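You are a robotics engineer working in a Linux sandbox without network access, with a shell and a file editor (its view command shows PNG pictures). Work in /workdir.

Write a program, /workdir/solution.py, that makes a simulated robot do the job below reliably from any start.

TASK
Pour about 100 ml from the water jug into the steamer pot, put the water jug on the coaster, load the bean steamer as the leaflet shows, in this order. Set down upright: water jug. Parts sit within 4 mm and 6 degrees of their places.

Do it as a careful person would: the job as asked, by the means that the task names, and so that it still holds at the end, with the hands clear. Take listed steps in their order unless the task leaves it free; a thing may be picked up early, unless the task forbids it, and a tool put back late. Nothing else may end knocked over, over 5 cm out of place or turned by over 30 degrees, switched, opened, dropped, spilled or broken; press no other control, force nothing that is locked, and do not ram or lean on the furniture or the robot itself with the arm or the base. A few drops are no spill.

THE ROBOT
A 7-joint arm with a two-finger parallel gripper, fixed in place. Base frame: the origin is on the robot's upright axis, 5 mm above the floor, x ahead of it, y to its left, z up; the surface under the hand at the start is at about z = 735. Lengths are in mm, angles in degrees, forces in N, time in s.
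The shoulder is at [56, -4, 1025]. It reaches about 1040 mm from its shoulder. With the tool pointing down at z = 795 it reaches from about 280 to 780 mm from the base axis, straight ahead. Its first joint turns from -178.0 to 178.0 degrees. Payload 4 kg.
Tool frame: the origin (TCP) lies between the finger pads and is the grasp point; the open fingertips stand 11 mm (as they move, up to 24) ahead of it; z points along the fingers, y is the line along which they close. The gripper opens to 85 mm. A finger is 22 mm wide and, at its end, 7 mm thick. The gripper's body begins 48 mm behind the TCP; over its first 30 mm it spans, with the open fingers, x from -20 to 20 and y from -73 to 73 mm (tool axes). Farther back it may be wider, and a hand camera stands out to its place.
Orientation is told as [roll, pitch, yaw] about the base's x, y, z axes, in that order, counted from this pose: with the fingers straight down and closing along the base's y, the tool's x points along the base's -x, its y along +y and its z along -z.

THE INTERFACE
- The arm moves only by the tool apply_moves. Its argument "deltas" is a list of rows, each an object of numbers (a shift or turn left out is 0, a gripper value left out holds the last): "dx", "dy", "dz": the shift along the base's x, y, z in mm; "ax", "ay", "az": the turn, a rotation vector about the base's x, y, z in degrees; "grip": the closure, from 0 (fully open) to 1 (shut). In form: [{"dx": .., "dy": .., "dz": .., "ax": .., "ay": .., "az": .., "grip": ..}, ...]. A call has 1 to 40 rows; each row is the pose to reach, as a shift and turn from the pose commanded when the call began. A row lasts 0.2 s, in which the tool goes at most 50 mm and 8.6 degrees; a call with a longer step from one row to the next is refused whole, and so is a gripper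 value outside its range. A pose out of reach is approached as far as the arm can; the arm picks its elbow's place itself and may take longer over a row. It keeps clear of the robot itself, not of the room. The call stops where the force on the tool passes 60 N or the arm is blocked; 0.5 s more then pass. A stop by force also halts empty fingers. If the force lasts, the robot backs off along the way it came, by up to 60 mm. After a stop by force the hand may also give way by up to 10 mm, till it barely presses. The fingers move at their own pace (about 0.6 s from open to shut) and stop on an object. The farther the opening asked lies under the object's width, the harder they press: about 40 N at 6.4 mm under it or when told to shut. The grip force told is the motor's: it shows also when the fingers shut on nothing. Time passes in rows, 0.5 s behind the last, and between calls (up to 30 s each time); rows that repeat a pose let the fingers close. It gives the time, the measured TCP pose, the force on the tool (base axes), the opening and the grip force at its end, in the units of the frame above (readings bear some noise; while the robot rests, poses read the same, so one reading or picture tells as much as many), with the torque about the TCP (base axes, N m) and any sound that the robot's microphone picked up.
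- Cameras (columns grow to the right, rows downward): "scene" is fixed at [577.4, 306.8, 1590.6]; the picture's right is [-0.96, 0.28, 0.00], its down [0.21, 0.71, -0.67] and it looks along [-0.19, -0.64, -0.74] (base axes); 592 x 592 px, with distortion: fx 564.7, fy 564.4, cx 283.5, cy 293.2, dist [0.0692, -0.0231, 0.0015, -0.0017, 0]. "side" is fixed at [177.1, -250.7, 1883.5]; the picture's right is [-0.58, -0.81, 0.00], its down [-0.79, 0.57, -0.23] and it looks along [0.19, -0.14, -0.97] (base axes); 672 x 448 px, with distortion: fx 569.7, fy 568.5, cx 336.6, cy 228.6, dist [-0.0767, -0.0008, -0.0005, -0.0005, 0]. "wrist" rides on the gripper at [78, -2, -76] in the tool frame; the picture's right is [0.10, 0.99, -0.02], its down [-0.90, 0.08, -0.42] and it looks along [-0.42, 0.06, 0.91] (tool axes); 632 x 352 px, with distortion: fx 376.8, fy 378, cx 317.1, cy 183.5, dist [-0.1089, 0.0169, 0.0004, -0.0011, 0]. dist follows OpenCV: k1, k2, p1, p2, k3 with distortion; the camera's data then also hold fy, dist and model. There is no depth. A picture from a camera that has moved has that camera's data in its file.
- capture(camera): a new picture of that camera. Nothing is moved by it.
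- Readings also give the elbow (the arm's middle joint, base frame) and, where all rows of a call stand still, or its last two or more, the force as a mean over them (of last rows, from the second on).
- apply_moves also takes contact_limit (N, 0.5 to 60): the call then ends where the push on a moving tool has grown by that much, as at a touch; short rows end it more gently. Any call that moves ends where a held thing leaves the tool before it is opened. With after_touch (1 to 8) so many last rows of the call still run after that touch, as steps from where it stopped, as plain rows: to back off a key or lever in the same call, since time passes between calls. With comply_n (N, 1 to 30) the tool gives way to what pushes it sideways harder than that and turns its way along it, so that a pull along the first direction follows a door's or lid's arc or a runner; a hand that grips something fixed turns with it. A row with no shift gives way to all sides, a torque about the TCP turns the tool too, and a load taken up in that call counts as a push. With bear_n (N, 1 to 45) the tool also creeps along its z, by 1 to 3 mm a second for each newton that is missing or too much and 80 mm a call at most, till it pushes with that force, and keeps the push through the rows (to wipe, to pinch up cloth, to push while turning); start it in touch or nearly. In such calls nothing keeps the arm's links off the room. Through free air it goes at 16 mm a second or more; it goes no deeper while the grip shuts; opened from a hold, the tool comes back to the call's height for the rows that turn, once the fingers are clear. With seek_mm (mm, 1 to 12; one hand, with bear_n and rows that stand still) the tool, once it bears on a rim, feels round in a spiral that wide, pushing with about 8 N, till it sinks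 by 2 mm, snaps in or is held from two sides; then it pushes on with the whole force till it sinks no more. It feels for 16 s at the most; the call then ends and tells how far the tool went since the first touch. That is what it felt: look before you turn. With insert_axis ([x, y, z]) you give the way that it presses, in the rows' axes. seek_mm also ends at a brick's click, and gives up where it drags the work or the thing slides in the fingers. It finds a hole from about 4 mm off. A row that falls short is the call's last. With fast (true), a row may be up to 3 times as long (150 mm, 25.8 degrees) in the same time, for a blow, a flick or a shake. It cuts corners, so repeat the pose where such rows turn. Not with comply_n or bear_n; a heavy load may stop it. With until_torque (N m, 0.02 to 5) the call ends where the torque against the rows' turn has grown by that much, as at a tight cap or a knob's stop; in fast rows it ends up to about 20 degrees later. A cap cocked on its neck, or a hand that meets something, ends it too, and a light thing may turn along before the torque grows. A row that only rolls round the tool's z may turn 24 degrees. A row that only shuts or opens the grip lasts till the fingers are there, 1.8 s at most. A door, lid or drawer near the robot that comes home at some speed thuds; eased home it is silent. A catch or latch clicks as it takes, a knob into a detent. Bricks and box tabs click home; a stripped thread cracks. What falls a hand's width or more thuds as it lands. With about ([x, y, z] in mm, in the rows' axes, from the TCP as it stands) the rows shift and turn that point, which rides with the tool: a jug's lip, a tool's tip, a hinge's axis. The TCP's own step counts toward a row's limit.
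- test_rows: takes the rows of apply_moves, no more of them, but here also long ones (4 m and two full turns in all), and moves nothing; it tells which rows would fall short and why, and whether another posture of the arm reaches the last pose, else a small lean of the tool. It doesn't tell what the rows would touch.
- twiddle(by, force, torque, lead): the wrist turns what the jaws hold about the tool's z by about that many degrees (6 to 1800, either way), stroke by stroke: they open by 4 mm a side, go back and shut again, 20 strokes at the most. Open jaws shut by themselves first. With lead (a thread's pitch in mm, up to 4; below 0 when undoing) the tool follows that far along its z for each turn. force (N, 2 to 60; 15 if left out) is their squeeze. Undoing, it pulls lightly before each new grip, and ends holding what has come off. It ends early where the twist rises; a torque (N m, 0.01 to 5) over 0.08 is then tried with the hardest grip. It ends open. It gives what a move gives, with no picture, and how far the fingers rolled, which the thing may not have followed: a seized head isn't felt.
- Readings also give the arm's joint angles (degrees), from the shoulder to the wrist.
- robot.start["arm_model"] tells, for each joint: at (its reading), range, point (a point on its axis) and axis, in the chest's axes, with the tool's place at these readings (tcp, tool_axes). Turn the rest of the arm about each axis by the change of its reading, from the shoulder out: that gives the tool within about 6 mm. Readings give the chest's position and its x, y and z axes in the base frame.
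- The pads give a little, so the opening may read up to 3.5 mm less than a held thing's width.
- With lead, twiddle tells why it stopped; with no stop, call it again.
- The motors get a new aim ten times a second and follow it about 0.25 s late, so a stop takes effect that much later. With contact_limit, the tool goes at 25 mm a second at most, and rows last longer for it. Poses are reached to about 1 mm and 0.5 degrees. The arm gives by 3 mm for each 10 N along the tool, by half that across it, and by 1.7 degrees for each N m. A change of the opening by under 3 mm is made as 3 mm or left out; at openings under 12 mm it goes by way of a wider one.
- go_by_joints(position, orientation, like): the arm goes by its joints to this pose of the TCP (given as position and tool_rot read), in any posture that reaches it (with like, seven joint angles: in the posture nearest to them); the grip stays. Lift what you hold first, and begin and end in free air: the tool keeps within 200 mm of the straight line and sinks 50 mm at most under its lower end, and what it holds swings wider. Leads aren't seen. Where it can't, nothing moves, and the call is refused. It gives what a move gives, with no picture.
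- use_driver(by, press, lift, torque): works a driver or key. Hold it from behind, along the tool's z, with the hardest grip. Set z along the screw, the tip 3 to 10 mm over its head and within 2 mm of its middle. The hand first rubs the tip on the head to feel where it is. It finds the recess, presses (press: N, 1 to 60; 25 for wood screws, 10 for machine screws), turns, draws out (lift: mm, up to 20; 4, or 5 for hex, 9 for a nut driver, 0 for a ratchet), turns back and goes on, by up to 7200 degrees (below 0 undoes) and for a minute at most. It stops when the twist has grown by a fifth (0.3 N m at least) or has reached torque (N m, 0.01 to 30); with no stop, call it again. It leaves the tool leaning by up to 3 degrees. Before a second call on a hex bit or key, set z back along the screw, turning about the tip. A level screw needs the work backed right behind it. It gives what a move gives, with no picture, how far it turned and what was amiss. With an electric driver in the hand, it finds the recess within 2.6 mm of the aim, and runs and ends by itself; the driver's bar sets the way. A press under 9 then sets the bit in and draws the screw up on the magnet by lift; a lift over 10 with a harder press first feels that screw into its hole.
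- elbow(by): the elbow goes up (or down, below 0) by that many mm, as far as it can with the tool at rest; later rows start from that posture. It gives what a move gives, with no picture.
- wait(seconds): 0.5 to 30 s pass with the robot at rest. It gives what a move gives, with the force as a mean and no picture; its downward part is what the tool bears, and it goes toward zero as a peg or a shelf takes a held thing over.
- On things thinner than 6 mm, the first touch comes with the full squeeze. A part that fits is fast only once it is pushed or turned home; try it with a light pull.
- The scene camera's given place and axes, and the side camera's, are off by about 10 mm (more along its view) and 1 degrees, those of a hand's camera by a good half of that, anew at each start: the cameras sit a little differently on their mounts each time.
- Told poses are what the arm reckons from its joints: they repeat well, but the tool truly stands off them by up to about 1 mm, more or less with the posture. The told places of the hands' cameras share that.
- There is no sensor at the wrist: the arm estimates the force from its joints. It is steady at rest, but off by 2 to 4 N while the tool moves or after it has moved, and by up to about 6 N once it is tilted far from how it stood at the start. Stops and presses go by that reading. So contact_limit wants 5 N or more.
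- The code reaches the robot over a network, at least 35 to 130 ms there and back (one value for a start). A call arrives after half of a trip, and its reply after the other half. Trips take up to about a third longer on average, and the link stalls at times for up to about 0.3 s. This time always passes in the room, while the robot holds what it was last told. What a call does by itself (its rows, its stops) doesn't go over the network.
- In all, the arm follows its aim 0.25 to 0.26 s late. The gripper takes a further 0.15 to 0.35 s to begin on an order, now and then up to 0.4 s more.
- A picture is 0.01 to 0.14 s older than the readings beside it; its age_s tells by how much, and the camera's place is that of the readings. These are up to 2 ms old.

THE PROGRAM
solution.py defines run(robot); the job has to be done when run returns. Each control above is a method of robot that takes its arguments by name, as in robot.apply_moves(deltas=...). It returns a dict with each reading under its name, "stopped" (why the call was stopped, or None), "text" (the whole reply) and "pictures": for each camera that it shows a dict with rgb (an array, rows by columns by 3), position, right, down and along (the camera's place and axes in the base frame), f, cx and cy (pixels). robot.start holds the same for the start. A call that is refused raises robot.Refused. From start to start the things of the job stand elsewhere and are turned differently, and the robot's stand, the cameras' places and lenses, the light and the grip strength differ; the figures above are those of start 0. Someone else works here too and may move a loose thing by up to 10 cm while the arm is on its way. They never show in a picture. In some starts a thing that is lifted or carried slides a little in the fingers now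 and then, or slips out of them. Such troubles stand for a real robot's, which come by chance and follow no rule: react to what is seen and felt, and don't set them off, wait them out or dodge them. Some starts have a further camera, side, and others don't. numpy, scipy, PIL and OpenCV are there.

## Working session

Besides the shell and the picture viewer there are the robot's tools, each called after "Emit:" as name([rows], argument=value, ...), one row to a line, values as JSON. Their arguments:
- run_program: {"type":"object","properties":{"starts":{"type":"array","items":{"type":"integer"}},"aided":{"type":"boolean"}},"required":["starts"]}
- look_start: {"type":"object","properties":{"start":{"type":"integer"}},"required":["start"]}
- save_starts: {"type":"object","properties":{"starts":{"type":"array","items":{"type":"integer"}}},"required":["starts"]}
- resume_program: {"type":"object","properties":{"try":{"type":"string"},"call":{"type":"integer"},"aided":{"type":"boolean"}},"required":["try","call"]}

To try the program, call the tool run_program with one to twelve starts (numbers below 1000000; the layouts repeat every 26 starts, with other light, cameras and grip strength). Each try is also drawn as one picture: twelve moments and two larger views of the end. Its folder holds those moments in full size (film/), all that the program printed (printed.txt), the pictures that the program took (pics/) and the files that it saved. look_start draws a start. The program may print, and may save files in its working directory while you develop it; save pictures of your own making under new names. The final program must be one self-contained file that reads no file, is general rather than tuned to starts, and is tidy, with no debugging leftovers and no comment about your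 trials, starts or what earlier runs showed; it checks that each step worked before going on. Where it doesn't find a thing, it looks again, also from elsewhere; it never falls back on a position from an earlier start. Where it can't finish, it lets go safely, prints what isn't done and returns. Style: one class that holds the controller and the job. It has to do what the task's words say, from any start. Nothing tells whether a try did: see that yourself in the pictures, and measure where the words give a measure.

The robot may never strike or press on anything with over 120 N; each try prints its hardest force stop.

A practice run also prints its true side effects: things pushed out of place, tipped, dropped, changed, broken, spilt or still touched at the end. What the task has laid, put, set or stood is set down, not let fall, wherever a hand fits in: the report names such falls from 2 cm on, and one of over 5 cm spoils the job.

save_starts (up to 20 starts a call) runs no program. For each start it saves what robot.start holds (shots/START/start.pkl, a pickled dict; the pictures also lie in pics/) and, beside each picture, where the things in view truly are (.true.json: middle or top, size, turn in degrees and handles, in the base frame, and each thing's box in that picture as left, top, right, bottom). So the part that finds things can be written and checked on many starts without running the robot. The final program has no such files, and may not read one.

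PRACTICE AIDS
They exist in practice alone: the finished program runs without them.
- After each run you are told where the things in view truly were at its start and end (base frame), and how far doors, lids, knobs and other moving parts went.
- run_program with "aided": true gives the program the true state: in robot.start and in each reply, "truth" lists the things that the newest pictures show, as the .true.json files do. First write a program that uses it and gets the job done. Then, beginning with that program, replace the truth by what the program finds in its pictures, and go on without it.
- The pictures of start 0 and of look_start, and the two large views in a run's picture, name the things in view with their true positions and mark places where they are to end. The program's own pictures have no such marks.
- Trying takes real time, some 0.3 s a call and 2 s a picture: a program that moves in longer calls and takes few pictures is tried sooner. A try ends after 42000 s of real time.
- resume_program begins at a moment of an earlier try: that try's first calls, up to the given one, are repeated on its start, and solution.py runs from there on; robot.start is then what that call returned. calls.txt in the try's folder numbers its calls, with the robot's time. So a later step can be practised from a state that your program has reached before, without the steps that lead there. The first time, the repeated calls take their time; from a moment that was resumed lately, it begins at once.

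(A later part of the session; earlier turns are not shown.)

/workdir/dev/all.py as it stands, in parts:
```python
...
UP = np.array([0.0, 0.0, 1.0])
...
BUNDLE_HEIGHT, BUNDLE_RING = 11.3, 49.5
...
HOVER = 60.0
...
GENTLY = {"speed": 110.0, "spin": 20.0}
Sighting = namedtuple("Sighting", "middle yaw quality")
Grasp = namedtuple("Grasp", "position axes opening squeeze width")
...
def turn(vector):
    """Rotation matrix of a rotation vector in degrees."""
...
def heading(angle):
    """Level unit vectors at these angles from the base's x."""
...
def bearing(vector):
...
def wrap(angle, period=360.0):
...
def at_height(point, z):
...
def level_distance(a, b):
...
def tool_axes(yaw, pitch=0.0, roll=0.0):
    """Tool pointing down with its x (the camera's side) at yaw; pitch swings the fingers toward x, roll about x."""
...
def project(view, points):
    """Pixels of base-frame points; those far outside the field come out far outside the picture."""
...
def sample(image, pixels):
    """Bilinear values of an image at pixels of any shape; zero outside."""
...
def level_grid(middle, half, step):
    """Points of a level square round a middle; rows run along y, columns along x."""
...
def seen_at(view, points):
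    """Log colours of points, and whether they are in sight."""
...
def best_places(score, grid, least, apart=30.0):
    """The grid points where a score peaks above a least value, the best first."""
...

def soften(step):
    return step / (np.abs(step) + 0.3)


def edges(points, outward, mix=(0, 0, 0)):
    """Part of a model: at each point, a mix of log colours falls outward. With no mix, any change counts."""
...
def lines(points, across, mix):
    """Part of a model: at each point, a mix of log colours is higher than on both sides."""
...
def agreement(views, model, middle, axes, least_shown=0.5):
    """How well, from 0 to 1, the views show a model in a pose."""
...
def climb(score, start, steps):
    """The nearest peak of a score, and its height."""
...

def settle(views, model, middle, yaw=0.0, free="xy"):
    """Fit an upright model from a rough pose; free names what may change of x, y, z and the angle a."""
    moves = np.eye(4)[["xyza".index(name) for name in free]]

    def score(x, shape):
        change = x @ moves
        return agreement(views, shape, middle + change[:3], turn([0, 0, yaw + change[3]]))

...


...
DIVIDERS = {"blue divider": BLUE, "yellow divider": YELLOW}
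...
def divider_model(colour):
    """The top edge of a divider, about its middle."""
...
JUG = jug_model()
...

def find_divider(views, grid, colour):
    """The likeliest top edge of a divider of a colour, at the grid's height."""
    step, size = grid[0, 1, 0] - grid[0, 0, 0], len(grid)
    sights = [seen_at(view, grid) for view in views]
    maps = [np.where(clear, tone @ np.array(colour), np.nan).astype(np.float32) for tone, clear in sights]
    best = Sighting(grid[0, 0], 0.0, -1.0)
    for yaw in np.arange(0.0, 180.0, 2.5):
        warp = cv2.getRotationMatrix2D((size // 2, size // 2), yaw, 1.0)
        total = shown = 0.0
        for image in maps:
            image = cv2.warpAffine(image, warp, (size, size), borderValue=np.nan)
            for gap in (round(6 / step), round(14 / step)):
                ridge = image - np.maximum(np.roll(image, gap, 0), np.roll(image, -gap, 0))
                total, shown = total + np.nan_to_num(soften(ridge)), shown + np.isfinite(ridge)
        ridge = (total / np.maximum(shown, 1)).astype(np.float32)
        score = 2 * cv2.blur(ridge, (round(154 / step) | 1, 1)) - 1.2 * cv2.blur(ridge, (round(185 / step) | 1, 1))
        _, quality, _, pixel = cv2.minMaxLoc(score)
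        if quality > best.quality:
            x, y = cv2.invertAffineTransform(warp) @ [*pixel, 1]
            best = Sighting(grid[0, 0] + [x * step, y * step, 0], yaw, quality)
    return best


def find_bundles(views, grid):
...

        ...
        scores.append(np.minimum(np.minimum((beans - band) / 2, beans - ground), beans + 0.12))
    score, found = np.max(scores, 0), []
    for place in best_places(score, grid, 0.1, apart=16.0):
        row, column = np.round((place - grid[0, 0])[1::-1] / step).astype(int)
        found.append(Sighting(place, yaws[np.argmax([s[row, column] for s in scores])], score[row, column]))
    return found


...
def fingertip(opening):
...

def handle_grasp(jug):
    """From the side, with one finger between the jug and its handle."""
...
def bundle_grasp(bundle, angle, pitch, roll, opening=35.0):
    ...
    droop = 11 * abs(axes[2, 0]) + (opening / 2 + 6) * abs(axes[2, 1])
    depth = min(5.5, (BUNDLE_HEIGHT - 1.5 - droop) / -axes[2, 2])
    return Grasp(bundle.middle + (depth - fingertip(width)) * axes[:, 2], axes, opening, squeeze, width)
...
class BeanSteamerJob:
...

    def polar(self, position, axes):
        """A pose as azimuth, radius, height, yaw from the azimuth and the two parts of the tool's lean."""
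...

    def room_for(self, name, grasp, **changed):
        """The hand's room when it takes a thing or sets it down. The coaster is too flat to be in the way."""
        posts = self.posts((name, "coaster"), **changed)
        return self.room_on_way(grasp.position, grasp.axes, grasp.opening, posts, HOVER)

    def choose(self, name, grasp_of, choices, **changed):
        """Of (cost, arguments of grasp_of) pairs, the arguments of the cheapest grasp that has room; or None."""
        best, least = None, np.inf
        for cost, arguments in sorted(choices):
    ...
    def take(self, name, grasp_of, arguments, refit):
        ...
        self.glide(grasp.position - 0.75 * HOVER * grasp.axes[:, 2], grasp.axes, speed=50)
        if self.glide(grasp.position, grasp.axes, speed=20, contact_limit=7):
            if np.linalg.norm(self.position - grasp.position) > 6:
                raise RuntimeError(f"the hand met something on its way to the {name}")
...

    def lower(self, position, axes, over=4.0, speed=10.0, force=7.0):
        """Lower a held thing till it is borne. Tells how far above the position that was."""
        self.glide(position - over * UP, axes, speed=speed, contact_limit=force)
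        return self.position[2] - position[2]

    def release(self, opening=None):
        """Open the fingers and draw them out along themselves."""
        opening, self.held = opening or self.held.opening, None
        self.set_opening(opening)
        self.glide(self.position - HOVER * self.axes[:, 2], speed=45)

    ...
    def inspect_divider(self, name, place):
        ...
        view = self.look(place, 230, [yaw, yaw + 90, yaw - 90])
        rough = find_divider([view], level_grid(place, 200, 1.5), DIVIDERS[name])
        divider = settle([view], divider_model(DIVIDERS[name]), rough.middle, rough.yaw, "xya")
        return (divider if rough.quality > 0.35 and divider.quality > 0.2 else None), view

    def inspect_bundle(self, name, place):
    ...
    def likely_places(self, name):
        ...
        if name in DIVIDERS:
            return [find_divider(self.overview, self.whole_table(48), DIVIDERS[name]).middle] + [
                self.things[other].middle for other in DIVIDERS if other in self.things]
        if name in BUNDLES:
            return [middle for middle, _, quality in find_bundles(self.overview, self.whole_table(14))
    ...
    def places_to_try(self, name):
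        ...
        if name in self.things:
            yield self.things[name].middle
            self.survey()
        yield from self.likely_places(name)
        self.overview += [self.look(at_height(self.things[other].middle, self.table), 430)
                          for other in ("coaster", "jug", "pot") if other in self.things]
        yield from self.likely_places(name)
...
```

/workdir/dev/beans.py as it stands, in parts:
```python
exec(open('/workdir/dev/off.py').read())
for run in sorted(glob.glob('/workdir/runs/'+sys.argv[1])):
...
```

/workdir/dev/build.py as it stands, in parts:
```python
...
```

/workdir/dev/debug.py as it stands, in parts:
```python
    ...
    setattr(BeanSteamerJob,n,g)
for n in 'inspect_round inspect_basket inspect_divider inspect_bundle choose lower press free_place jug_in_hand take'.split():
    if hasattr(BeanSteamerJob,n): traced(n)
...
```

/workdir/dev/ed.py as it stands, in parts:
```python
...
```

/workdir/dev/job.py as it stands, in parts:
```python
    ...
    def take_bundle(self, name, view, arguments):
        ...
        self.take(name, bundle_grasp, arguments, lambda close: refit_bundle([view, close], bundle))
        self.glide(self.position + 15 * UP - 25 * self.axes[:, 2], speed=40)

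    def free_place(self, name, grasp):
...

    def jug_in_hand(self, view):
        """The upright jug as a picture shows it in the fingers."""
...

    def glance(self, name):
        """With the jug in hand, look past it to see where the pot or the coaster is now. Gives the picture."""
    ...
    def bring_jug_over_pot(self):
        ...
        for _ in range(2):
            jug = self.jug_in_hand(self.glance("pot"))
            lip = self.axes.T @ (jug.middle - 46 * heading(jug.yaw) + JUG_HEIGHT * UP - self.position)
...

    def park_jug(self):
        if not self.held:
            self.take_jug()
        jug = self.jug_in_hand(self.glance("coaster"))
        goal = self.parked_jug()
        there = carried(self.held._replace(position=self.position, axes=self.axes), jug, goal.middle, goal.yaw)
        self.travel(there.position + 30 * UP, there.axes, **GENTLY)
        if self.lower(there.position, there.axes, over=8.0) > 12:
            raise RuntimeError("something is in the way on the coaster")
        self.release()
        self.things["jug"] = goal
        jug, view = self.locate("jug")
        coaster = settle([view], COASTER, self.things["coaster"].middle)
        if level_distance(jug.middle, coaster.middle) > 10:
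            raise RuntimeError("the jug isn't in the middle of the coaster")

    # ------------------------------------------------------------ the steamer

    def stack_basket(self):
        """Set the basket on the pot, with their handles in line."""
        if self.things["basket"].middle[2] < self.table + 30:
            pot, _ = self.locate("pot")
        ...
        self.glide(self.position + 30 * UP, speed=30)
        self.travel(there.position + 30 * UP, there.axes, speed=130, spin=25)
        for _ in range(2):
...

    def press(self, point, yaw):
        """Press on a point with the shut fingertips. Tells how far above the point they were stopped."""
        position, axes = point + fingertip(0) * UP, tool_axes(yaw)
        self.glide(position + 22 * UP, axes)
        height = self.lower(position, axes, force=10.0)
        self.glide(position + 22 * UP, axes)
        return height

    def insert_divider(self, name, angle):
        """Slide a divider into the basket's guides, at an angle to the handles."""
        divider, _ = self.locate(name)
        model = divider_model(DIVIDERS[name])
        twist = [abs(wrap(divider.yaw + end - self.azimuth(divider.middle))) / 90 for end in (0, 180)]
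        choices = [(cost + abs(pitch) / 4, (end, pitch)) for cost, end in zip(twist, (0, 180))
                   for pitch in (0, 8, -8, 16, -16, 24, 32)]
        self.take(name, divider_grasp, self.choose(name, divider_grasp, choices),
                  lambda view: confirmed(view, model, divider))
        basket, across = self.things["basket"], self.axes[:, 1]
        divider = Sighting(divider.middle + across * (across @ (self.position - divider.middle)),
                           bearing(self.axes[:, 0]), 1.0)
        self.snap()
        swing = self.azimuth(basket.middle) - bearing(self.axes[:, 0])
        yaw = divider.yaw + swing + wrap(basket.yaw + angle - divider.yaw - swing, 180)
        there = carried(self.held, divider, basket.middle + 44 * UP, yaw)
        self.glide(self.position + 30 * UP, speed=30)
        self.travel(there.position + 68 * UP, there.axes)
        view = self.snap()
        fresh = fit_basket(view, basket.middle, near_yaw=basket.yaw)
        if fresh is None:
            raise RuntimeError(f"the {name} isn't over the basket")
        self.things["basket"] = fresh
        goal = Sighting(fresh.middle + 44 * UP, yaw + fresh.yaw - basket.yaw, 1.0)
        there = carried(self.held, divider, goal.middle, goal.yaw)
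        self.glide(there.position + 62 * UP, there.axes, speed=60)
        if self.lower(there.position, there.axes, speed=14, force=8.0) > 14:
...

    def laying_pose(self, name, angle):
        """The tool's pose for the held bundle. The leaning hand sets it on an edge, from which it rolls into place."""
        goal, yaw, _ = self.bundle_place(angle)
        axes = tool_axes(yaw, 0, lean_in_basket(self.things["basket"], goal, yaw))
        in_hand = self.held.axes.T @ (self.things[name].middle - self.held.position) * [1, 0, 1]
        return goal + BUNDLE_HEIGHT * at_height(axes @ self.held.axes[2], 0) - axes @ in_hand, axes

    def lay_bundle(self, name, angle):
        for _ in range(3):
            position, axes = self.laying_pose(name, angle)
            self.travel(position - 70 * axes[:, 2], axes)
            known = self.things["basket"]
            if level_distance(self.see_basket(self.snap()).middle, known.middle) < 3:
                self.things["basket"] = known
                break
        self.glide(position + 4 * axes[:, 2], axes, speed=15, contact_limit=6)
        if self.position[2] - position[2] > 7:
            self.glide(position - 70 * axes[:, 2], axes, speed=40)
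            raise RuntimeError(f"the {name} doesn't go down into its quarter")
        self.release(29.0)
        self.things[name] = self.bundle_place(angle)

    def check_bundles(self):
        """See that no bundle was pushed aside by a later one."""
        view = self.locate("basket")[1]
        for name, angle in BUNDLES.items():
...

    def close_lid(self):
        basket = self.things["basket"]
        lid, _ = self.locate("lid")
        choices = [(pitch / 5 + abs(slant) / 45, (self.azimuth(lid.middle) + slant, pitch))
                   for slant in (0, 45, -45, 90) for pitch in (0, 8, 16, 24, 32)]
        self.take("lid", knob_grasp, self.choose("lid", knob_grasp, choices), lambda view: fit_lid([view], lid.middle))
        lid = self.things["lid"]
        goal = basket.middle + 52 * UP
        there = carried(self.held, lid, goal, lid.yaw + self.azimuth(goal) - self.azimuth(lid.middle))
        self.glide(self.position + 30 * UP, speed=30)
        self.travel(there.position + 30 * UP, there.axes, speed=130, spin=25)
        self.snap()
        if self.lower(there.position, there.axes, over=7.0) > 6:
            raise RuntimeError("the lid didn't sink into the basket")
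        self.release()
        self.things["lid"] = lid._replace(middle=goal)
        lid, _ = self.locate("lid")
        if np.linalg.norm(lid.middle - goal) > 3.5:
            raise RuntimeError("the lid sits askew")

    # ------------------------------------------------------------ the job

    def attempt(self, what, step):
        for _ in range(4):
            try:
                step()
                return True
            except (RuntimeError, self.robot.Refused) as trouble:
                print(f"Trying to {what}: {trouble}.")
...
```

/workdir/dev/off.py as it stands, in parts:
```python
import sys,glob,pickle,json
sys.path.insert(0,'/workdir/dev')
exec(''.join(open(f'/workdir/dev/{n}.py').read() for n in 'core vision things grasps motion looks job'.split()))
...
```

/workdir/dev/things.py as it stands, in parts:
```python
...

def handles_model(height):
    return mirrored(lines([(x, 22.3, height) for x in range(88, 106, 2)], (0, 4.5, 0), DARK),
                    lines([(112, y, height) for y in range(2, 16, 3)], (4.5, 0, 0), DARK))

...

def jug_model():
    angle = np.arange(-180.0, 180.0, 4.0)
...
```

View /workdir/tmp/a.png

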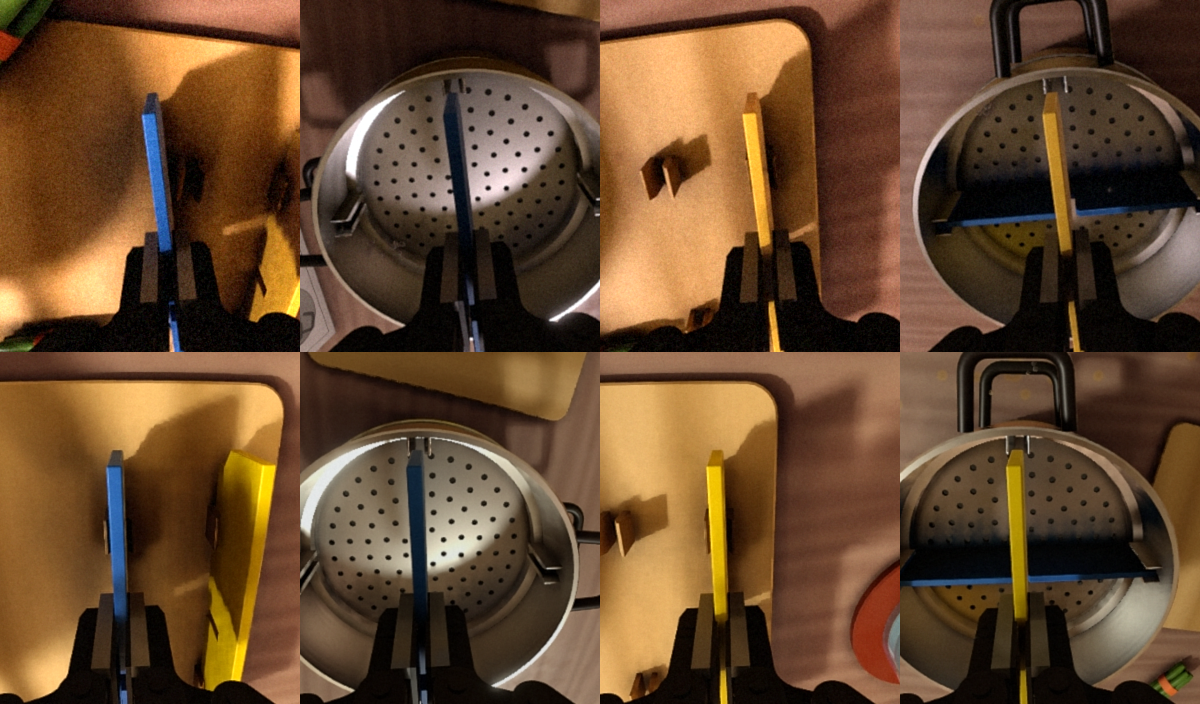

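```bash
cd /workdir && cat > tmp/e2.py <<'E'
import sys;sys.path.insert(0,'/workdir/dev')
from ed import *
put('things','''
def settle(views, model, middle, yaw=0.0, free="xy"):
    """Fit an upright model from a rough pose; free names what may change of x, y, z and the angle a."""
    moves = np.eye(6)[[{"x": 0, "y": 1, "z": 2, "a": 5}[name] for name in free]]
    change, quality = refine(views, model, middle, turn([0, 0, yaw]), moves)
    return Sighting(middle + change[:3], yaw + change[5], quality)
''')
rep('things','def settle(','''def refine(views, model, middle, axes, moves):
    """The blend of moves (rows of a shift and a turn) that fits a model best, and how well it then fits."""
    def score(x, shape):
        change = x @ moves
        return agreement(views, shape, middle + change[:3], turn(change[3:]) @ axes)

    wide = edges(model[:, :2].mean(1), model[:, 1] - model[:, 0], model[:, 2])
    x, _ = climb(lambda x: score(x, wide), np.zeros(len(moves)), 2.0)
    x, quality = climb(lambda x: score(x, model), x, 0.7)
    return x @ moves, quality


def settle(''')
put('things','''
def find_divider(views, grid, colour):
    """The top edges of dividers of a colour, at the grid's height, the likeliest first."""
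    step, size = grid[0, 1, 0] - grid[0, 0, 0], len(grid)
    sights = [seen_at(view, grid) for view in views]
    maps = [np.where(clear, tone @ np.array(colour), np.nan).astype(np.float32) for tone, clear in sights]
    yaws, scores = np.arange(0.0, 180.0, 2.5), []
    for yaw in yaws:
        warp = cv2.getRotationMatrix2D((size // 2, size // 2), yaw, 1.0)
        total = shown = 0.0
        for image in maps:
            image = cv2.warpAffine(image, warp, (size, size), borderValue=np.nan)
            for gap in (round(6 / step), round(14 / step)):
                ridge = image - np.maximum(np.roll(image, gap, 0), np.roll(image, -gap, 0))
                ridge[:gap] = ridge[-gap:] = np.nan
                total, shown = total + np.nan_to_num(soften(ridge)), shown + np.isfinite(ridge)
        ridge = (total / np.maximum(shown, 1)).astype(np.float32)
        own, longer = (cv2.blur(ridge, (round(length / step) | 1, 1), borderType=cv2.BORDER_CONSTANT)
                       for length in (154, 185))
        scores.append(cv2.warpAffine(2 * own - 1.2 * longer, cv2.invertAffineTransform(warp), (size, size)))
    return best_sightings(np.array(scores), yaws, grid, 0.1, 40.0)
''')
rep('things','def find_divider(','def find_dividers(','def soften(','''def best_sightings(scores, yaws, grid, least, apart):
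    """The same, for a score that was taken at several yaws."""
    found = []
    for place in best_places(scores.max(0), grid, least, apart):
        column, row = np.round((place - grid[0, 0])[:2] / (grid[0, 1, 0] - grid[0, 0, 0])).astype(int)
        found.append(Sighting(place, yaws[scores[:, row, column].argmax()], scores[:, row, column].max()))
    return found


def soften(''','''    score, found = np.max(scores, 0), []
    for place in best_places(score, grid, 0.1, apart=16.0):
        row, column = np.round((place - grid[0, 0])[1::-1] / step).astype(int)
        found.append(Sighting(place, yaws[np.argmax([s[row, column] for s in scores])], score[row, column]))
    return found
''','''    return best_sightings(np.array(scores), yaws, grid, 0.1, 16.0)
''')
rep('looks','''        rough = find_divider([view], level_grid(place, 200, 1.5), DIVIDERS[name])
        divider = settle([view], divider_model(DIVIDERS[name]), rough.middle, rough.yaw, "xya")
        return (divider if rough.quality > 0.35 and divider.quality > 0.2 else None), view
''','''        fits = [settle([view], divider_model(DIVIDERS[name]), middle, yaw, "xya")
                for middle, yaw, quality in find_dividers([view], level_grid(place, 220, 1.5), DIVIDERS[name])[:3]
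                if quality > 0.25]
        return next((fit for fit in fits if fit.quality > 0.2), None), view
''','''            return [find_divider(self.overview, self.whole_table(48), DIVIDERS[name]).middle] + [
                self.things[other].middle for other in DIVIDERS if other in self.things]
''','''            known = [self.things[other] for other in DIVIDERS if other in self.things]
            return [divider.middle
                    for divider in find_dividers(self.overview, self.whole_table(48), DIVIDERS[name])[:2] + known]
''')
E
python3 tmp/e2.py; cat > tmp/t.py <<'E'
exec(open('/workdir/dev/off.py').read())
np.set_printoptions(precision=1)
ims=[]
for r in (27,28,30,35,26,15,31,32,36):
    V=pics(f'012*{r}');o={}
    for v in V:
        if not v['held']: continue
        who=pickle.load(open(f'/workdir/runs/012_start{r}/meta.pkl','rb'))[0][v['i']-1]['who']
        held=Grasp(*v['held']);p,R=v['pose'];S=R@held.axes.T
        name=min(v['things'],key=lambda n:level_distance(v['things'][n].middle,held.position)) if 'pour' not in who and 'park' not in who else 'jug'
        t=v['things'][name];m=p+S@(t.middle-held.position);A=S@turn([0,0,t.yaw]);M=np.kron(np.eye(2),R.T)
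        if name=='jug' and 'glance' in who:
            mv=np.vstack([np.eye(6)[[0,1,2,5]],np.r_[np.cross(A[:,0],-UP)*np.radians(90),A[:,0]]])
            c,q,d=max(((*refine([v],JUG,m+R@d,A,mv),R@d) for d in ([0,0,0],[5,0,0],[-5,0,0],[0,0,5],[0,0,-5])),key=lambda a:a[1])
            o.setdefault('jug',[]).append(f"{R.T@(c[:3]+d)} {c[3:]@A[:,0]:.1f}/{tr(v,'jug')[0]['tilt']} q{q:.2f}")
        if name=='lid':
            c,q=refine([v],LID,m,A,M[[0,1,2]]);c2,q2=refine([v],LID,m,A,M[[0,1,2,4]])
            o.setdefault('lid',[]).append(f"{R.T@c[:3]} q{q:.2f}; {R.T@c2[:3]} {c2[3:]@R[:,1]:.1f} q{q2:.2f}")
            if r in(27,35): ims.append(dots(bright(v['rgb']),v,LID[:,:2].mean(1)@A.T+m))
        if 'divider' in name and p[2]>held.position[2]+30:
            A=S@turn([0,0,bearing(held.axes[:,0])]);m=m-R[:,1]*(R[:,1]@(m-p))
            col=(-1,0,1) if 'blue' in name else (0.5,0.5,-1)
            end=np.vstack([edges([(77,y,-30) for y in np.linspace(-1.2,1.2,7)],(w,0,0),col) for w in(.6,1.2,2,3,4)])
            xs=np.arange(-12,12,.1);e=[agreement([v],end,m+dx*A[:,0],A) for dx in xs]
            o.setdefault('lid',[]).append(f"{name[:4]} {xs[np.argmax(e)]:.1f} q{max(e):.2f}")
        if 'bundle' in name:
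            A=S@turn([0,0,bearing(held.axes[:,0])]);m=m-R[:,1]*(R[:,1]@(m-p))
            xs=np.arange(-12,12,.2);e=[agreement([v],BUNDLE,m+dx*A[:,0],A) for dx in xs]
            o.setdefault('b',[]).append(f"{xs[np.argmax(e)]:.1f} q{max(e):.2f}")
            if r in(27,35) and 'first' in name: ims.append(dots(bright(v['rgb']),v,BUNDLE[:,:2].mean(1)@A.T+m))
    for k in o: print(r,k,' | '.join(o[k]))
save('a',np.vstack([np.hstack(ims[i:i+2]) for i in range(0,4,2)]))
E
python3 tmp/t.py
```

```text
27 jug [-1.7 -1.2  3.8] 0.7/0 q0.27 | [-1.9  0.   2.5] 0.7/4 q0.17 | [-6.3  0.5 -3. ] -1.8/4 q0.26
27 lid blue 8.3 q0.65 | yell 0.4 q0.65 | [ 0.1 -0.7  3.6] q0.69; [-0.3 -0.8  2.1] 1.4 q0.63
27 b -0.6 q0.40 | 0.2 q0.49 | -0.6 q0.48 | -0.2 q0.49 | -0.0 q0.49
28 jug [ 0.1 -0.1  0.5] 0.7/1 q0.27 | [-0.7 -0.2 -0.7] 0.4/1 q0.28 | [-3.8 -0.3 -3. ] 1.4/1 q0.31
30 jug [ 0.  -0.7  1.8] 0.9/1 q0.26 | [ 0.1 -0.8  2. ] 1.0/0 q0.27 | [-0.  -0.8  2. ] 1.1/0 q0.27 | [ 0.2 -0.9  3.1] 1.5/0 q0.28
30 lid blue 0.3 q0.76 | yell -0.2 q0.75 | [ 0.8  0.6 -1. ] q0.63; [ 0.5  0.3 -1.8] 2.1 q0.66
30 b 0.8 q0.55 | 0.8 q0.52 | -0.0 q0.52 | -0.2 q0.56 | 0.4 q0.47
35 jug [ 0.9 -0.8  2.7] 0.6/1 q0.26 | [ 0.9 -0.8  1.7] 0.5/0 q0.26 | [ 1.2  0.5 -1.8] -0.8/0 q0.28 | [ 0.9 -0.8  0.5] -0.1/1 q0.28
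35 lid blue -6.1 q0.68 | yell -0.4 q0.79 | [ 0.8 -0.  -0.4] q0.66; [ 0.8 -0.  -0.3] -0.2 q0.66
35 b -0.2 q0.50 | -0.4 q0.50 | -0.4 q0.56 | 0.4 q0.53 | 0.6 q0.48
26 jug [-0.5 -0.6  0.9] 0.4/0 q0.33 | [-0.9 -0.4  1.1] 0.2/0 q0.33 | [-0.6 -0.6 -0.1] -0.1/1 q0.39
26 lid blue 9.3 q0.73 | yell -0.8 q0.73 | [ 0.2  0.2 -0.3] q0.69; [ 0.7  0.3 -0.4] -0.7 q0.71
26 b 0.6 q0.49 | 0.6 q0.54 | -0.4 q0.47 | -2.0 q0.51 | 0.4 q0.48
15 jug [-0.1 -0.1  2.6] 0.9/0 q0.32 | [-0.9 -1.   3.3] 1.0/0 q0.34 | [-0.9 -1.   3.1] 1.2/0 q0.34
15 lid blue -0.0 q0.80 | yell 0.3 q0.70 | [ 0.  -0.3  0.3] q0.67; [ 0.  -0.3  0.3] -0.7 q0.68
15 b -0.2 q0.48 | 0.8 q0.52 | 0.2 q0.54 | 0.2 q0.51 | 0.8 q0.48
31 jug [ 0.2 -1.7  3.3] 1.2/0 q0.28 | [ 0.2 -1.4  2.7] 0.9/0 q0.29 | [ 0.1 -2.1  3.7] 1.3/1 q0.31
31 lid blue -6.7 q0.68 | yell 1.3 q0.68 | [ 0.6 -0.2 -0.5] q0.66; [ 0.7 -0.4 -0.5] -0.8 q0.67
31 b 0.4 q0.53 | 1.2 q0.51 | -0.0 q0.52 | 0.6 q0.51 | -0.0 q0.50 | -0.4 q0.53 | -0.0 q0.54
32 jug [ 0.9 -1.7  3.6] 1.0/1 q0.23 | [ 0.7 -1.8  2.8] 0.5/1 q0.21 | [ 0.9 -1.5  3.2] 0.8/0 q0.23 | [ 0.6 -1.7  0.7] 0.0/0 q0.30
32 lid blue 0.4 q0.77 | yell 0.4 q0.75 | [ 1.  -0.1 -0.6] q0.66; [-0.6 -0.2 -1.2] 1.5 q0.68
32 b 1.0 q0.50 | 0.4 q0.53 | 1.0 q0.57 | 1.0 q0.43
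36 jug [ 0.5 -0.2  1.7] 1.4/1 q0.33 | [ 0.6 -0.3  1.3] 1.2/0 q0.32 | [ 0.4 -0.5  0.9] 0.9/0 q0.35
36 lid blue 0.4 q0.79 | yell -0.1 q0.75 | [-0.2  0.4 -0.9] q0.73; [ 0.   0.  -1.1] -1.5 q0.73
36 b 0.4 q0.53 | -0.4 q0.55 | 1.0 q0.56 | -0.2 q0.48
```

View /workdir/tmp/a.png

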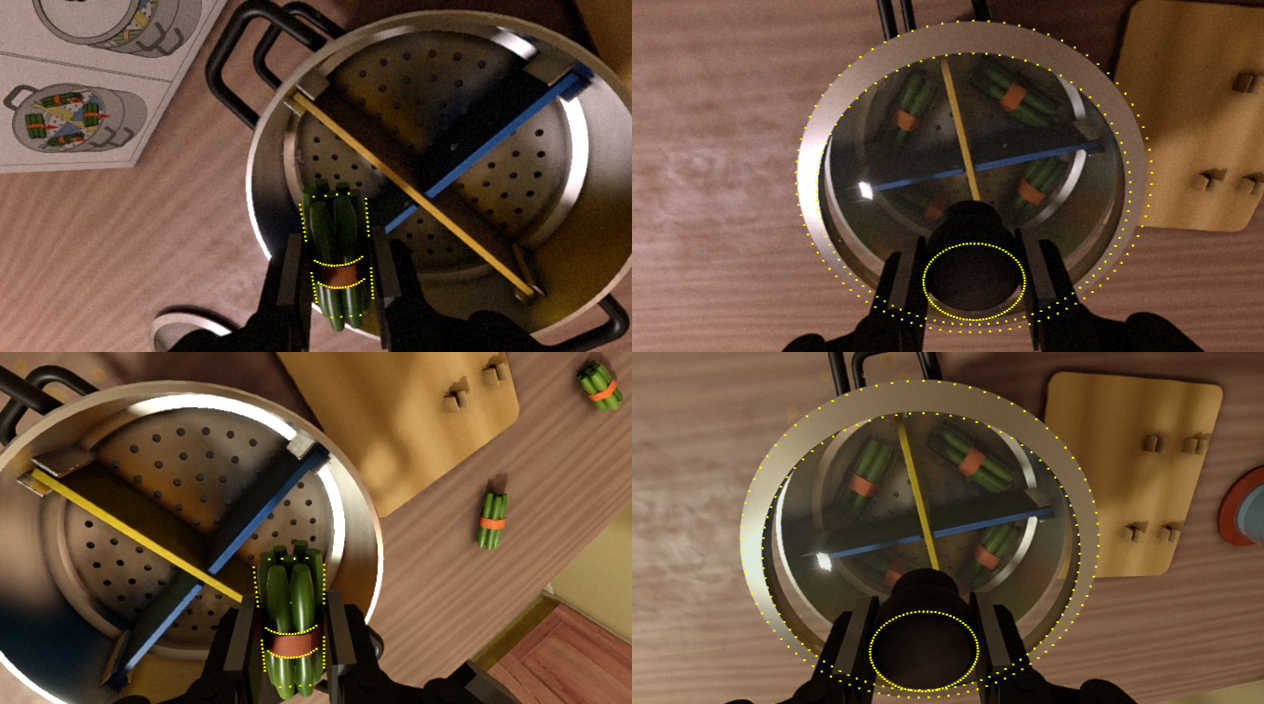

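```bash
cd /workdir && cat > tmp/t.py <<'E'
exec(open('/workdir/dev/off.py').read())
np.set_printoptions(precision=1)
ims=[]
for r in (27,35,26,31,30):
    v=pics(f'012*{r}','^insert_divider/snap')[1];held=Grasp(*v['held']);p,R=v['pose'];S=R@held.axes.T
    t=v['things']['blue divider'];m=p+S@(t.middle-held.position);A=S@turn([0,0,bearing(held.axes[:,0])]);m=m-R[:,1]*(R[:,1]@(m-p))
    P=np.array([(x,0,-30) for x in range(66,90,2)])@A.T+m
    c=sample(v['rgb'],project(v,P));print(r,[tuple(map(int,a)) for a in c])
    ims.append(rect(v,m-30*UP,A[:,1],A[:,0],(-15,15),(55,100),k=8,grid=0))
save('b',np.hstack(ims))
E
python3 tmp/t.py
```

```text
27 [(17, 24, 34), (17, 25, 37), (23, 26, 33), (31, 33, 40), (28, 29, 35), (29, 32, 40), (70, 58, 54), (64, 55, 53), (49, 40, 32), (66, 52, 33), (33, 15, 3), (31, 16, 2)]
35 [(18, 39, 59), (18, 40, 59), (18, 40, 59), (45, 48, 50), (49, 50, 51), (50, 51, 47), (80, 71, 60), (73, 66, 56), (72, 57, 40), (101, 71, 43), (69, 49, 19), (31, 17, 10)]
26 [(25, 40, 51), (31, 46, 57), (31, 40, 43), (31, 39, 41), (32, 38, 38), (34, 39, 41), (65, 60, 47), (46, 41, 30), (27, 22, 13), (56, 45, 29), (90, 71, 38), (55, 31, 3)]
31 [(23, 39, 68), (23, 39, 67), (18, 28, 45), (37, 39, 44), (39, 40, 46), (53, 49, 45), (73, 64, 53), (69, 60, 50), (63, 51, 36), (107, 87, 59), (36, 17, 2), (22, 11, 4)]
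30 [(27, 68, 122), (27, 69, 121), (28, 69, 122), (45, 85, 137), (56, 81, 124), (63, 85, 126), (10, 7, 3), (41, 36, 24), (58, 53, 39), (103, 88, 59), (102, 73, 53), (113, 83, 60)]
```

```bash
cd /workdir && cat > tmp/t.py <<'E'
exec(open('/workdir/dev/off.py').read())
np.set_printoptions(precision=1)
for r in (27,30,35,26,15,31,32,36):
  V=pics(f'012*{r}','^insert_divider/snap');o=[]
  for v,name in zip(V[1::2],DIVIDERS):
    held=Grasp(*v['held']);p,R=v['pose'];S=R@held.axes.T
    t=v['things'][name];m=p+S@(t.middle-held.position);A=S@turn([0,0,bearing(held.axes[:,0])]);m=m-R[:,1]*(R[:,1]@(m-p))
    col=np.array(DIVIDERS[name]);col=col-col.mean()
    end=np.vstack([lines([(x,0,-30) for x in np.arange(65.25,77,.5)],(0,5,0),col),lines([(x,0,-30) for x in np.arange(77.1,85,.25)],(0,5,0),-col)])
    xs=np.arange(-12,12,.25);e=np.array([agreement([v],end,m+dx*A[:,0],A) for dx in xs])
    o.append(f"{name[:4]} {xs[np.argmax(e)]:.1f} q{max(e):.2f} other {e[abs(xs)>2.5].max():.2f}")
  print(r,o)
E
python3 tmp/t.py
```

```text
27 ['blue 0.0 q0.19 other 0.16', 'yell 0.8 q0.22 other 0.19']
30 ['blue 0.8 q0.29 other 0.26', 'yell 0.5 q0.32 other 0.24']
35 ['blue 1.2 q0.24 other 0.23', 'yell 0.2 q0.34 other 0.24']
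26 ['blue 0.2 q0.30 other 0.24', 'yell 0.8 q0.21 other 0.20']
15 ['blue 0.8 q0.33 other 0.26', 'yell 1.0 q0.31 other 0.28']
31 ['blue -0.5 q0.26 other 0.24', 'yell 1.5 q0.28 other 0.26']
32 ['blue 1.5 q0.35 other 0.33', 'yell 1.0 q0.35 other 0.34']
36 ['blue 0.8 q0.28 other 0.26', 'yell 0.2 q0.33 other 0.22']
```

```bash
cd /workdir && cat > tmp/t.py <<'E'
exec(open('/workdir/dev/off.py').read())
import time
np.set_printoptions(precision=1)
def slid(view,model,middle,axes):
    R=view['pose'][1];wide=edges(model[:,:2].mean(1),model[:,1]-model[:,0],model[:,2])
    starts=sorted((middle+R@[x,0,z] for x in range(-14,15,2) for z in range(-14,15,2)),key=lambda s:-agreement([view],wide,s,axes))[:4]
    fits=[(s,*refine([view],model,s,axes,np.eye(6)[[0,1,2,5]])) for s in starts]
    s,c,q=max(fits,key=lambda f:f[2]);return s+c[:3]-middle,c[5],q
for r in (27,28,30,35,26,15,31,32,36):
    V=pics(f'012*{r}');o={};MM=pickle.load(open(f'/workdir/runs/012_start{r}/meta.pkl','rb'))[0]
    for v in V:
        if not v['held']: continue
        who=MM[v['i']-1]['who']
        held=Grasp(*v['held']);p,R=v['pose'];S=R@held.axes.T
        name=min(v['things'],key=lambda n:level_distance(v['things'][n].middle,held.position)) if 'pour' not in who and 'park' not in who else 'jug'
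        t=v['things'][name];m=p+S@(t.middle-held.position);A=S@turn([0,0,t.yaw])
        if 'divider' in name or name=='basket' or (name=='jug' and 'glance' not in who): continue
        if 'bundle' in name: A=S@turn([0,0,bearing(held.axes[:,0])]);m=m-R[:,1]*(R[:,1]@(m-p))
        d,a,q=slid(v,{'jug':JUG,'lid':LID}.get(name,BUNDLE),m,A);d=R.T@d
        o.setdefault(name[-3:],[]).append(f"{d[0]:.1f},{d[2]:.1f} q{q:.2f}")
        if name=='lid':
            b=v['things']['basket'];f=fit_divided_basket(v,b.middle,b.yaw);o['lid'].append('B None' if f is None else f'B {(f.middle-b.middle)[:2]} q{f.quality:.2f}')
    print(r,' || '.join(k+' '+' | '.join(o[k]) for k in o))
E
python3 tmp/t.py
```

```text
27 jug -1.6,1.6 q0.27 | -7.1,3.2 q0.26 | -7.0,3.7 q0.26 || dle 2.4,-3.3 q0.45 | 7.6,-8.5 q0.51 | 7.4,-8.0 q0.54 | 7.5,-8.0 q0.57 | 6.2,-6.6 q0.52 || lid 0.2,3.5 q0.69 | B [0.6 0.9] q0.28
28 jug 0.1,-0.9 q0.27 | -0.8,-1.3 q0.27 | -3.9,-6.2 q0.30
30 jug -0.0,-0.1 q0.26 | 0.1,-0.4 q0.27 | -0.0,-1.1 q0.27 | 0.2,-1.0 q0.29 || dle 3.3,-3.0 q0.61 | 3.4,-3.4 q0.59 | 1.8,-1.8 q0.54 | 2.1,-2.8 q0.57 | 4.1,-4.4 q0.53 || lid 0.6,-1.1 q0.64 | B [-1.  0.] q0.30
35 jug 1.2,-0.2 q0.26 | 1.2,-1.0 q0.26 | 1.2,0.3 q0.28 | 0.9,0.8 q0.28 || dle 4.4,-4.5 q0.51 | 6.5,-6.6 q0.54 | 2.8,-3.3 q0.56 | 4.6,-4.4 q0.56 | 6.4,-6.5 q0.52 || lid 0.7,-0.3 q0.66 | B [-0.9  0.2] q0.32
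26 jug -0.6,0.2 q0.33 | -0.9,0.9 q0.33 | -0.7,0.4 q0.39 || dle 6.7,-6.3 q0.50 | 2.5,-2.1 q0.56 | 3.1,-3.8 q0.52 | 5.7,-7.4 q0.53 | 3.8,-3.7 q0.54 || lid 0.7,-0.5 q0.70 | B [ 0.5 -0.3] q0.30
15 jug -0.2,0.5 q0.32 | -1.1,1.7 q0.33 | -1.1,1.0 q0.33 || dle 9.6,-9.1 q0.56 | 2.2,-0.9 q0.54 | 7.5,-6.7 q0.58 | 5.8,-5.4 q0.57 | 2.1,-1.3 q0.49 || lid -0.0,0.3 q0.68 | B [-0.3 -0.1] q0.30
31 jug 0.2,0.4 q0.28 | 0.1,0.5 q0.28 | 0.1,-0.1 q0.30 || dle 5.6,-6.4 q0.58 | 7.9,-7.4 q0.55 | 6.7,-6.7 q0.58 | 5.8,-6.2 q0.55 | 6.5,-7.1 q0.56 | 0.9,-1.4 q0.56 | 3.7,-4.5 q0.56 || lid 0.6,-0.5 q0.67 | B [0.4 0. ] q0.29
32 jug 1.0,0.1 q0.23 | 0.7,1.3 q0.21 | 0.9,0.8 q0.23 | 0.6,0.7 q0.30 || dle 5.6,-5.8 q0.60 | 3.4,-3.4 q0.55 | 2.7,-2.2 q0.61 | 4.8,-4.3 q0.55 || lid 1.1,-0.7 q0.66 | B [-0.8  0.1] q0.38
36 jug 0.6,-1.7 q0.32 | 0.4,-0.3 q0.33 | 0.3,-0.5 q0.35 || dle 4.9,-5.1 q0.60 | 1.8,-1.8 q0.55 | 7.4,-7.2 q0.60 | 1.7,-1.9 q0.53 || lid -0.2,-1.0 q0.73 | B [-0.9  0.1] q0.34
```

```bash
cd /workdir && cat > tmp/e3.py <<'E'
import sys;sys.path.insert(0,'/workdir/dev')
from ed import *
rep('things','''def jug_model():''','''def divider_end_model(colour):
    """The lower corner of a divider's end, as the wrist camera sees it when the divider is held."""
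    hue = np.array(colour) - np.mean(colour)
    return np.vstack([lines([(x, 0, -31) for x in np.arange(66, 77.5, 0.5)], (0, 5, 0), hue),
                      lines([(x, 0, -31) for x in np.arange(77.5, 85, 0.25)], (0, 5, 0), -hue)])


def jug_model():''')
rep('grasps','min(5.5, (BUNDLE','min(8.0, (BUNDLE','''def handle_grasp(''','''def way_out(axes):
    """How opened fingers leave a thing. From the side they sink a little, so that a handle can't hang on them."""
    return HOVER * UP if axes[2, 2] < -0.5 else -42 * heading(bearing(axes[:, 2])) - 4 * UP


def handle_grasp(''')
put('motion','''
    def room_for(self, name, grasp, **changed):
        """The hand's room when it takes a thing or sets it down. The coaster is too flat to be in the way."""
        position, axes, opening = grasp[:3]
        posts = self.posts((name, "coaster"), **changed)
        return min(self.room_on_way(position, axes, opening, posts, HOVER),
                   hand_room(position + way_out(axes), axes, opening, posts))
''')
rep('motion','''        if self.glide(grasp.position, grasp.axes, speed=20, contact_limit=7):
            if np.linalg.norm(self.position - grasp.position) > 6:''','''        if self.feel(grasp.position, grasp.axes, slack=3.0, speed=20):
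            if np.linalg.norm(self.position - grasp.position) > 6:''',
'''    def polar(self''','''    def feel(self, position, axes, slack, speed, force=7.0):
        """Go toward a pose and tell whether that ended at a touch.

        The force reading wavers, so a touch more than slack short of the pose counts only if it comes twice.
        """
        before = np.inf
        while self.glide(position, axes, speed=speed, contact_limit=force):
            short = np.linalg.norm(position - self.position)
            if short < slack or short > before - 2:
                return True
            before = short
            self.glide(self.position + 6 * (self.position - position) / short, speed=20)
        return False

    def polar(self''',
'''        self.glide(position - over * UP, axes, speed=speed, contact_limit=force)
''','''        self.feel(position - over * UP, axes, over + 3, speed, force)
''','''        """Open the fingers and draw them out along themselves."""
''','','self.glide(self.position - HOVER * self.axes[:, 2], speed=45)','self.glide(self.position + way_out(self.axes), speed=35)',
'''    def lower(self''','''    def pose_in_hand(self, thing, view):
        """The held thing's middle and axes when a picture was taken, if it hasn't slid since it was gripped."""
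        position, axes = view["pose"]
        swing = axes @ self.held.axes.T
        return position + swing @ (thing.middle - self.held.position), swing @ turn([0, 0, thing.yaw])

    def seen_in_hand(self, name, model, view):
        """The held upright thing where a picture shows it; it may have slid between the pads."""
        middle, axes = self.pose_in_hand(self.things[name], view)
        starts = sorted((middle + view["pose"][1] @ [x, 0, z] for x in range(-16, 17, 2) for z in range(-16, 17, 2)),
                        key=partial(agreement, [view], widened(model), axes=axes))
        seen = max((settle([view], model, start, bearing(axes[:, 0]), "xyza") for start in starts[-4:]),
                   key=lambda fit: fit.quality)
        if seen.quality < 0.13:
            raise RuntimeError(f"the {name} sits badly in the fingers")
        return seen

    def lined_up(self, name):
        """A held divider or bundle, as the pads lined it up when they closed on it."""
        middle, (along, across, _) = self.things[name].middle, self.held.axes.T
        return Sighting(middle + across * (across @ (self.held.position - middle)), bearing(along), 1.0)

    def slide_seen(self, thing, model, view):
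        """How far a picture shows a held divider or bundle to have slid along itself."""
        middle, axes = self.pose_in_hand(thing, view)
        slide = max(np.arange(-14, 14, 0.25), key=lambda x: agreement([view], model, middle + x * axes[:, 0], axes))
        return slide if abs(slide) > 1.7 else 0.0

    def lower(self''')
rep('things','''def refine(''','''def widened(model):
    """A model that also takes edges a little off their places."""
    return edges(model[:, :2].mean(1), model[:, 1] - model[:, 0], model[:, 2])


def refine(''','''    wide = edges(model[:, :2].mean(1), model[:, 1] - model[:, 0], model[:, 2])
    x, _ = climb(lambda x: score(x, wide), np.zeros(len(moves)), 2.0)
    x, quality = climb(lambda x: score(x, model), x, 0.7)''','''    x, _ = climb(partial(score, shape=widened(model)), np.zeros(len(moves)), 2.0)
    x, quality = climb(partial(score, shape=model), x, 0.7)''')
rep('looks','''            yield self.things[name].middle
            self.survey()
''','''            yield self.things[name].middle
            if name in SEATS and self.things["basket"].middle[2] > self.table + 30:
                yield self.things["basket"].middle + SEATS[name] * UP
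            self.survey()
''')
rep('things','''

def handles_model''','''SEATS = {"lid": 52.0, **dict.fromkeys(DIVIDERS, 44.0), **dict.fromkeys(BUNDLES, 4 + BUNDLE_HEIGHT)}


def handles_model''')
s=open('/workdir/dev/job.py').read()
a=s.index('    def jug_in_hand(');b=s.index('    def glance(')
s=s[:a]+s[b:]
s=s.replace('self.jug_in_hand(','self.seen_in_hand("jug", JUG, ')
open('/workdir/dev/job.py','w').write(s)
put('job','''
    def park_jug(self):
        """Stand the jug on the coaster, and again if it is then seen off the middle."""
        for limit in (3.0, 4.0, 10.0):
            if not self.held:
                self.take_jug()
            self.glance("coaster")
            goal = self.parked_jug()
            there = carried(self.held, self.things["jug"], goal.middle, goal.yaw)
            self.travel(there.position + 35 * UP, there.axes, **GENTLY)
            position = self.position + goal.middle - self.seen_in_hand("jug", JUG, self.snap()).middle
            self.glide(position + 18 * UP, there.axes, speed=30)
            if self.lower(position, there.axes, over=8.0) > 12:
                raise RuntimeError("something is in the way on the coaster")
            self.release()
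            self.things["jug"] = goal
            jug, view = self.locate("jug")
            if level_distance(jug.middle, settle([view], COASTER, self.things["coaster"].middle).middle) < limit:
                return
        raise RuntimeError("the jug isn't in the middle of the coaster")
''')
put('job','''
    def press(self, point, yaw):
        """Press on a point with the shut fingertips. Tells how far above the point they were stopped."""
        position, axes = point + fingertip(0) * UP, tool_axes(yaw)
        self.glide(position + 32 * UP, axes)
        if self.opening > 2:
            self.set_opening(0)
        height = self.lower(position, axes, speed=14, force=10.0)
        self.glide(position + 32 * UP, axes)
        return height

    def lower_divider(self, name, angle):
        """Lower the held divider into its guides; where it catches, try a little to either side. Gives its place."""
        divider = self.lined_up(name)
        for aside in (0.0, 0.0, 2.5, -2.5):
            basket = self.things["basket"]
            azimuth = self.azimuth(basket.middle)
            yaw = azimuth + wrap(basket.yaw + angle - azimuth, 180)
            there = carried(self.held, divider, basket.middle + SEATS[name] * UP, yaw)
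            self.travel(there.position + 75 * UP, there.axes)
            view = self.snap()
            fresh = fit_basket(view, basket.middle, near_yaw=basket.yaw)
            if fresh is None:
                raise RuntimeError(f"the {name} isn't over the basket")
            self.things["basket"] = fresh
            goal = Sighting(fresh.middle + SEATS[name] * UP, yaw + fresh.yaw - basket.yaw, 1.0)
            slide = self.slide_seen(divider, divider_end_model(DIVIDERS[name]), view)
            there = carried(self.held, divider, goal.middle + (aside - slide) * heading(goal.yaw), goal.yaw)
            self.glide(there.position + 66 * UP, there.axes, speed=60)
            if self.lower(there.position, there.axes, over=6.0, speed=14, force=8.0) < 24:
                return goal
            self.glide(there.position + 66 * UP, speed=40)
        raise RuntimeError(f"the {name} doesn't go into its guides")
''')
put('job','''
    def insert_divider(self, name, angle):
        """Slide a divider into the basket's guides, at an angle to the handles, and feel that both ends are down."""
        divider, _ = self.locate(name)
        choices = [(abs(wrap(divider.yaw + end - self.azimuth(divider.middle))) / 90 + abs(pitch) / 4, (end, pitch))
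                   for end in (0, 180) for pitch in (0, 8, -8, 16, -16, 24, 32)]
        arguments = min(choices)[1] if self.in_basket(divider.middle) else self.choose(name, divider_grasp, choices)
        self.take(name, divider_grasp, arguments, partial(confirmed, model=divider_model(DIVIDERS[name]), thing=divider))
        self.glide(self.position + 30 * UP, speed=30)
        goal = self.lower_divider(name, angle)
        self.release()
        heights = [self.press(goal.middle + along * heading(goal.yaw), goal.yaw) for along in (35, -35)]
        if max(heights) > 2:
            heights = [self.press(goal.middle + along * heading(goal.yaw), goal.yaw) for along in (0, 35, -35)][1:]
        self.things[name] = goal._replace(middle=goal.middle + np.mean(heights) * UP)
        if max(np.abs(heights)) > 3:
            raise RuntimeError(f"the {name} isn't down in its guides")
        self.divided = all(self.in_basket(self.things[other].middle) for other in DIVIDERS)
''')
put('job','''
    def laying_pose(self, name, angle):
        """The tool's pose for the held bundle. The leaning hand sets it on an edge, from which it rolls into place."""
        goal, yaw, _ = self.bundle_place(angle)
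        axes = tool_axes(yaw, 0, lean_in_basket(self.things["basket"], goal, yaw))
        swing = axes @ self.held.axes.T
        middle = goal + BUNDLE_HEIGHT * at_height(swing @ UP, 0)
        return middle + swing @ (self.held.position - self.lined_up(name).middle), axes
''')
put('job','''
    def lay_bundle(self, name, angle):
        """Lower the held bundle into its quarter; where it catches, allow for how it is seen in the fingers."""
        for share in (0.0, 0.6, 1.0):
            position, axes = self.laying_pose(name, angle)
            self.travel(position + 68 * UP, axes)
            view, known = self.snap(), self.things["basket"]
            if level_distance(self.see_basket(view).middle, known.middle) < 2:
                self.things["basket"] = known
            position, axes = self.laying_pose(name, angle)
            position -= share * self.slide_seen(self.lined_up(name), BUNDLE, view) * axes[:, 0]
            self.glide(position + 64 * UP, axes, speed=60)
            if self.lower(position, axes, speed=15, force=6.0) < 10:
                self.release(29.0)
                self.things[name] = self.bundle_place(angle)
                return
        raise RuntimeError(f"the {name} doesn't go down into its quarter")
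''')
put('job','''
    def close_lid(self):
        """Put the lid on, feel that it is down, and see that it is in the middle."""
        lid, _ = self.locate("lid")
        choices = [(pitch / 5 + abs(slant) / 45, (self.azimuth(lid.middle) + slant, pitch))
                   for slant in (0, 45, -45, 90) for pitch in (0, 8, 16, 24, 32)]
        self.take("lid", knob_grasp, self.choose("lid", knob_grasp, choices), lambda view: fit_lid([view], lid.middle))
        self.glide(self.position + 30 * UP, speed=30)
        lid, basket = self.things["lid"], self.things["basket"]
        yaw = lid.yaw + self.azimuth(basket.middle) - self.azimuth(lid.middle)
        there = carried(self.held, lid, basket.middle + SEATS["lid"] * UP, yaw)
        self.travel(there.position + 32 * UP, there.axes, **GENTLY)
        view = self.snap()
        seen = fit_divided_basket(view, basket.middle, basket.yaw)
        if seen and level_distance(seen.middle, basket.middle) > 3:
            basket = self.things["basket"] = seen
        goal = basket.middle + SEATS["lid"] * UP
        position = self.position + goal - self.seen_in_hand("lid", LID, view).middle
        self.glide(position + 22 * UP, there.axes, speed=40)
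        if self.lower(position, there.axes, over=7.0) > 16:
            raise RuntimeError("the lid doesn't go down on the basket")
        self.release()
        height = self.press(goal + 56 * UP, self.azimuth(goal))
        self.things["lid"] = lid._replace(middle=goal + height * UP)
        lid, _ = self.locate("lid")
        if abs(height) > 2.5 or level_distance(lid.middle, goal) > 3.5:
            raise RuntimeError("the lid sits askew")
''')
rep('job','''        self.glide(self.position + 15 * UP - 25 * self.axes[:, 2], speed=40)
''','''        back = UP if self.in_basket(bundle.middle) else -self.axes[:, 2]
        self.glide(self.position + 15 * UP + 25 * back, speed=40)
''','there.axes, speed=130, spin=25)','there.axes, **GENTLY)')
rep('debug','free_place jug_in_hand take','free_place seen_in_hand slide_seen take')
E
python3 tmp/e3.py && python3 dev/build.py dev && grep -n "SEATS = " -B3 -A4 dev/things.py
```

```text
179-RED, GREEN, BLUE, YELLOW = (1, -1, 0), (-1, 1, 0), (-0.8, 0, 1), (0, 1, -0.7)
180-DIVIDERS = {"blue divider": BLUE, "yellow divider": YELLOW}
181-BUNDLES = {"first bundle": 45, "second bundle": 135, "third bundle": -45, "fourth bundle": -135}
182:SEATS = {"lid": 52.0, **dict.fromkeys(DIVIDERS, 44.0), **dict.fromkeys(BUNDLES, 4 + BUNDLE_HEIGHT)}
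183-
184-
185-def handles_model(height):
186-    return mirrored(lines([(x, 22.3, height) for x in range(88, 106, 2)], (0, 4.5, 0), DARK),
```

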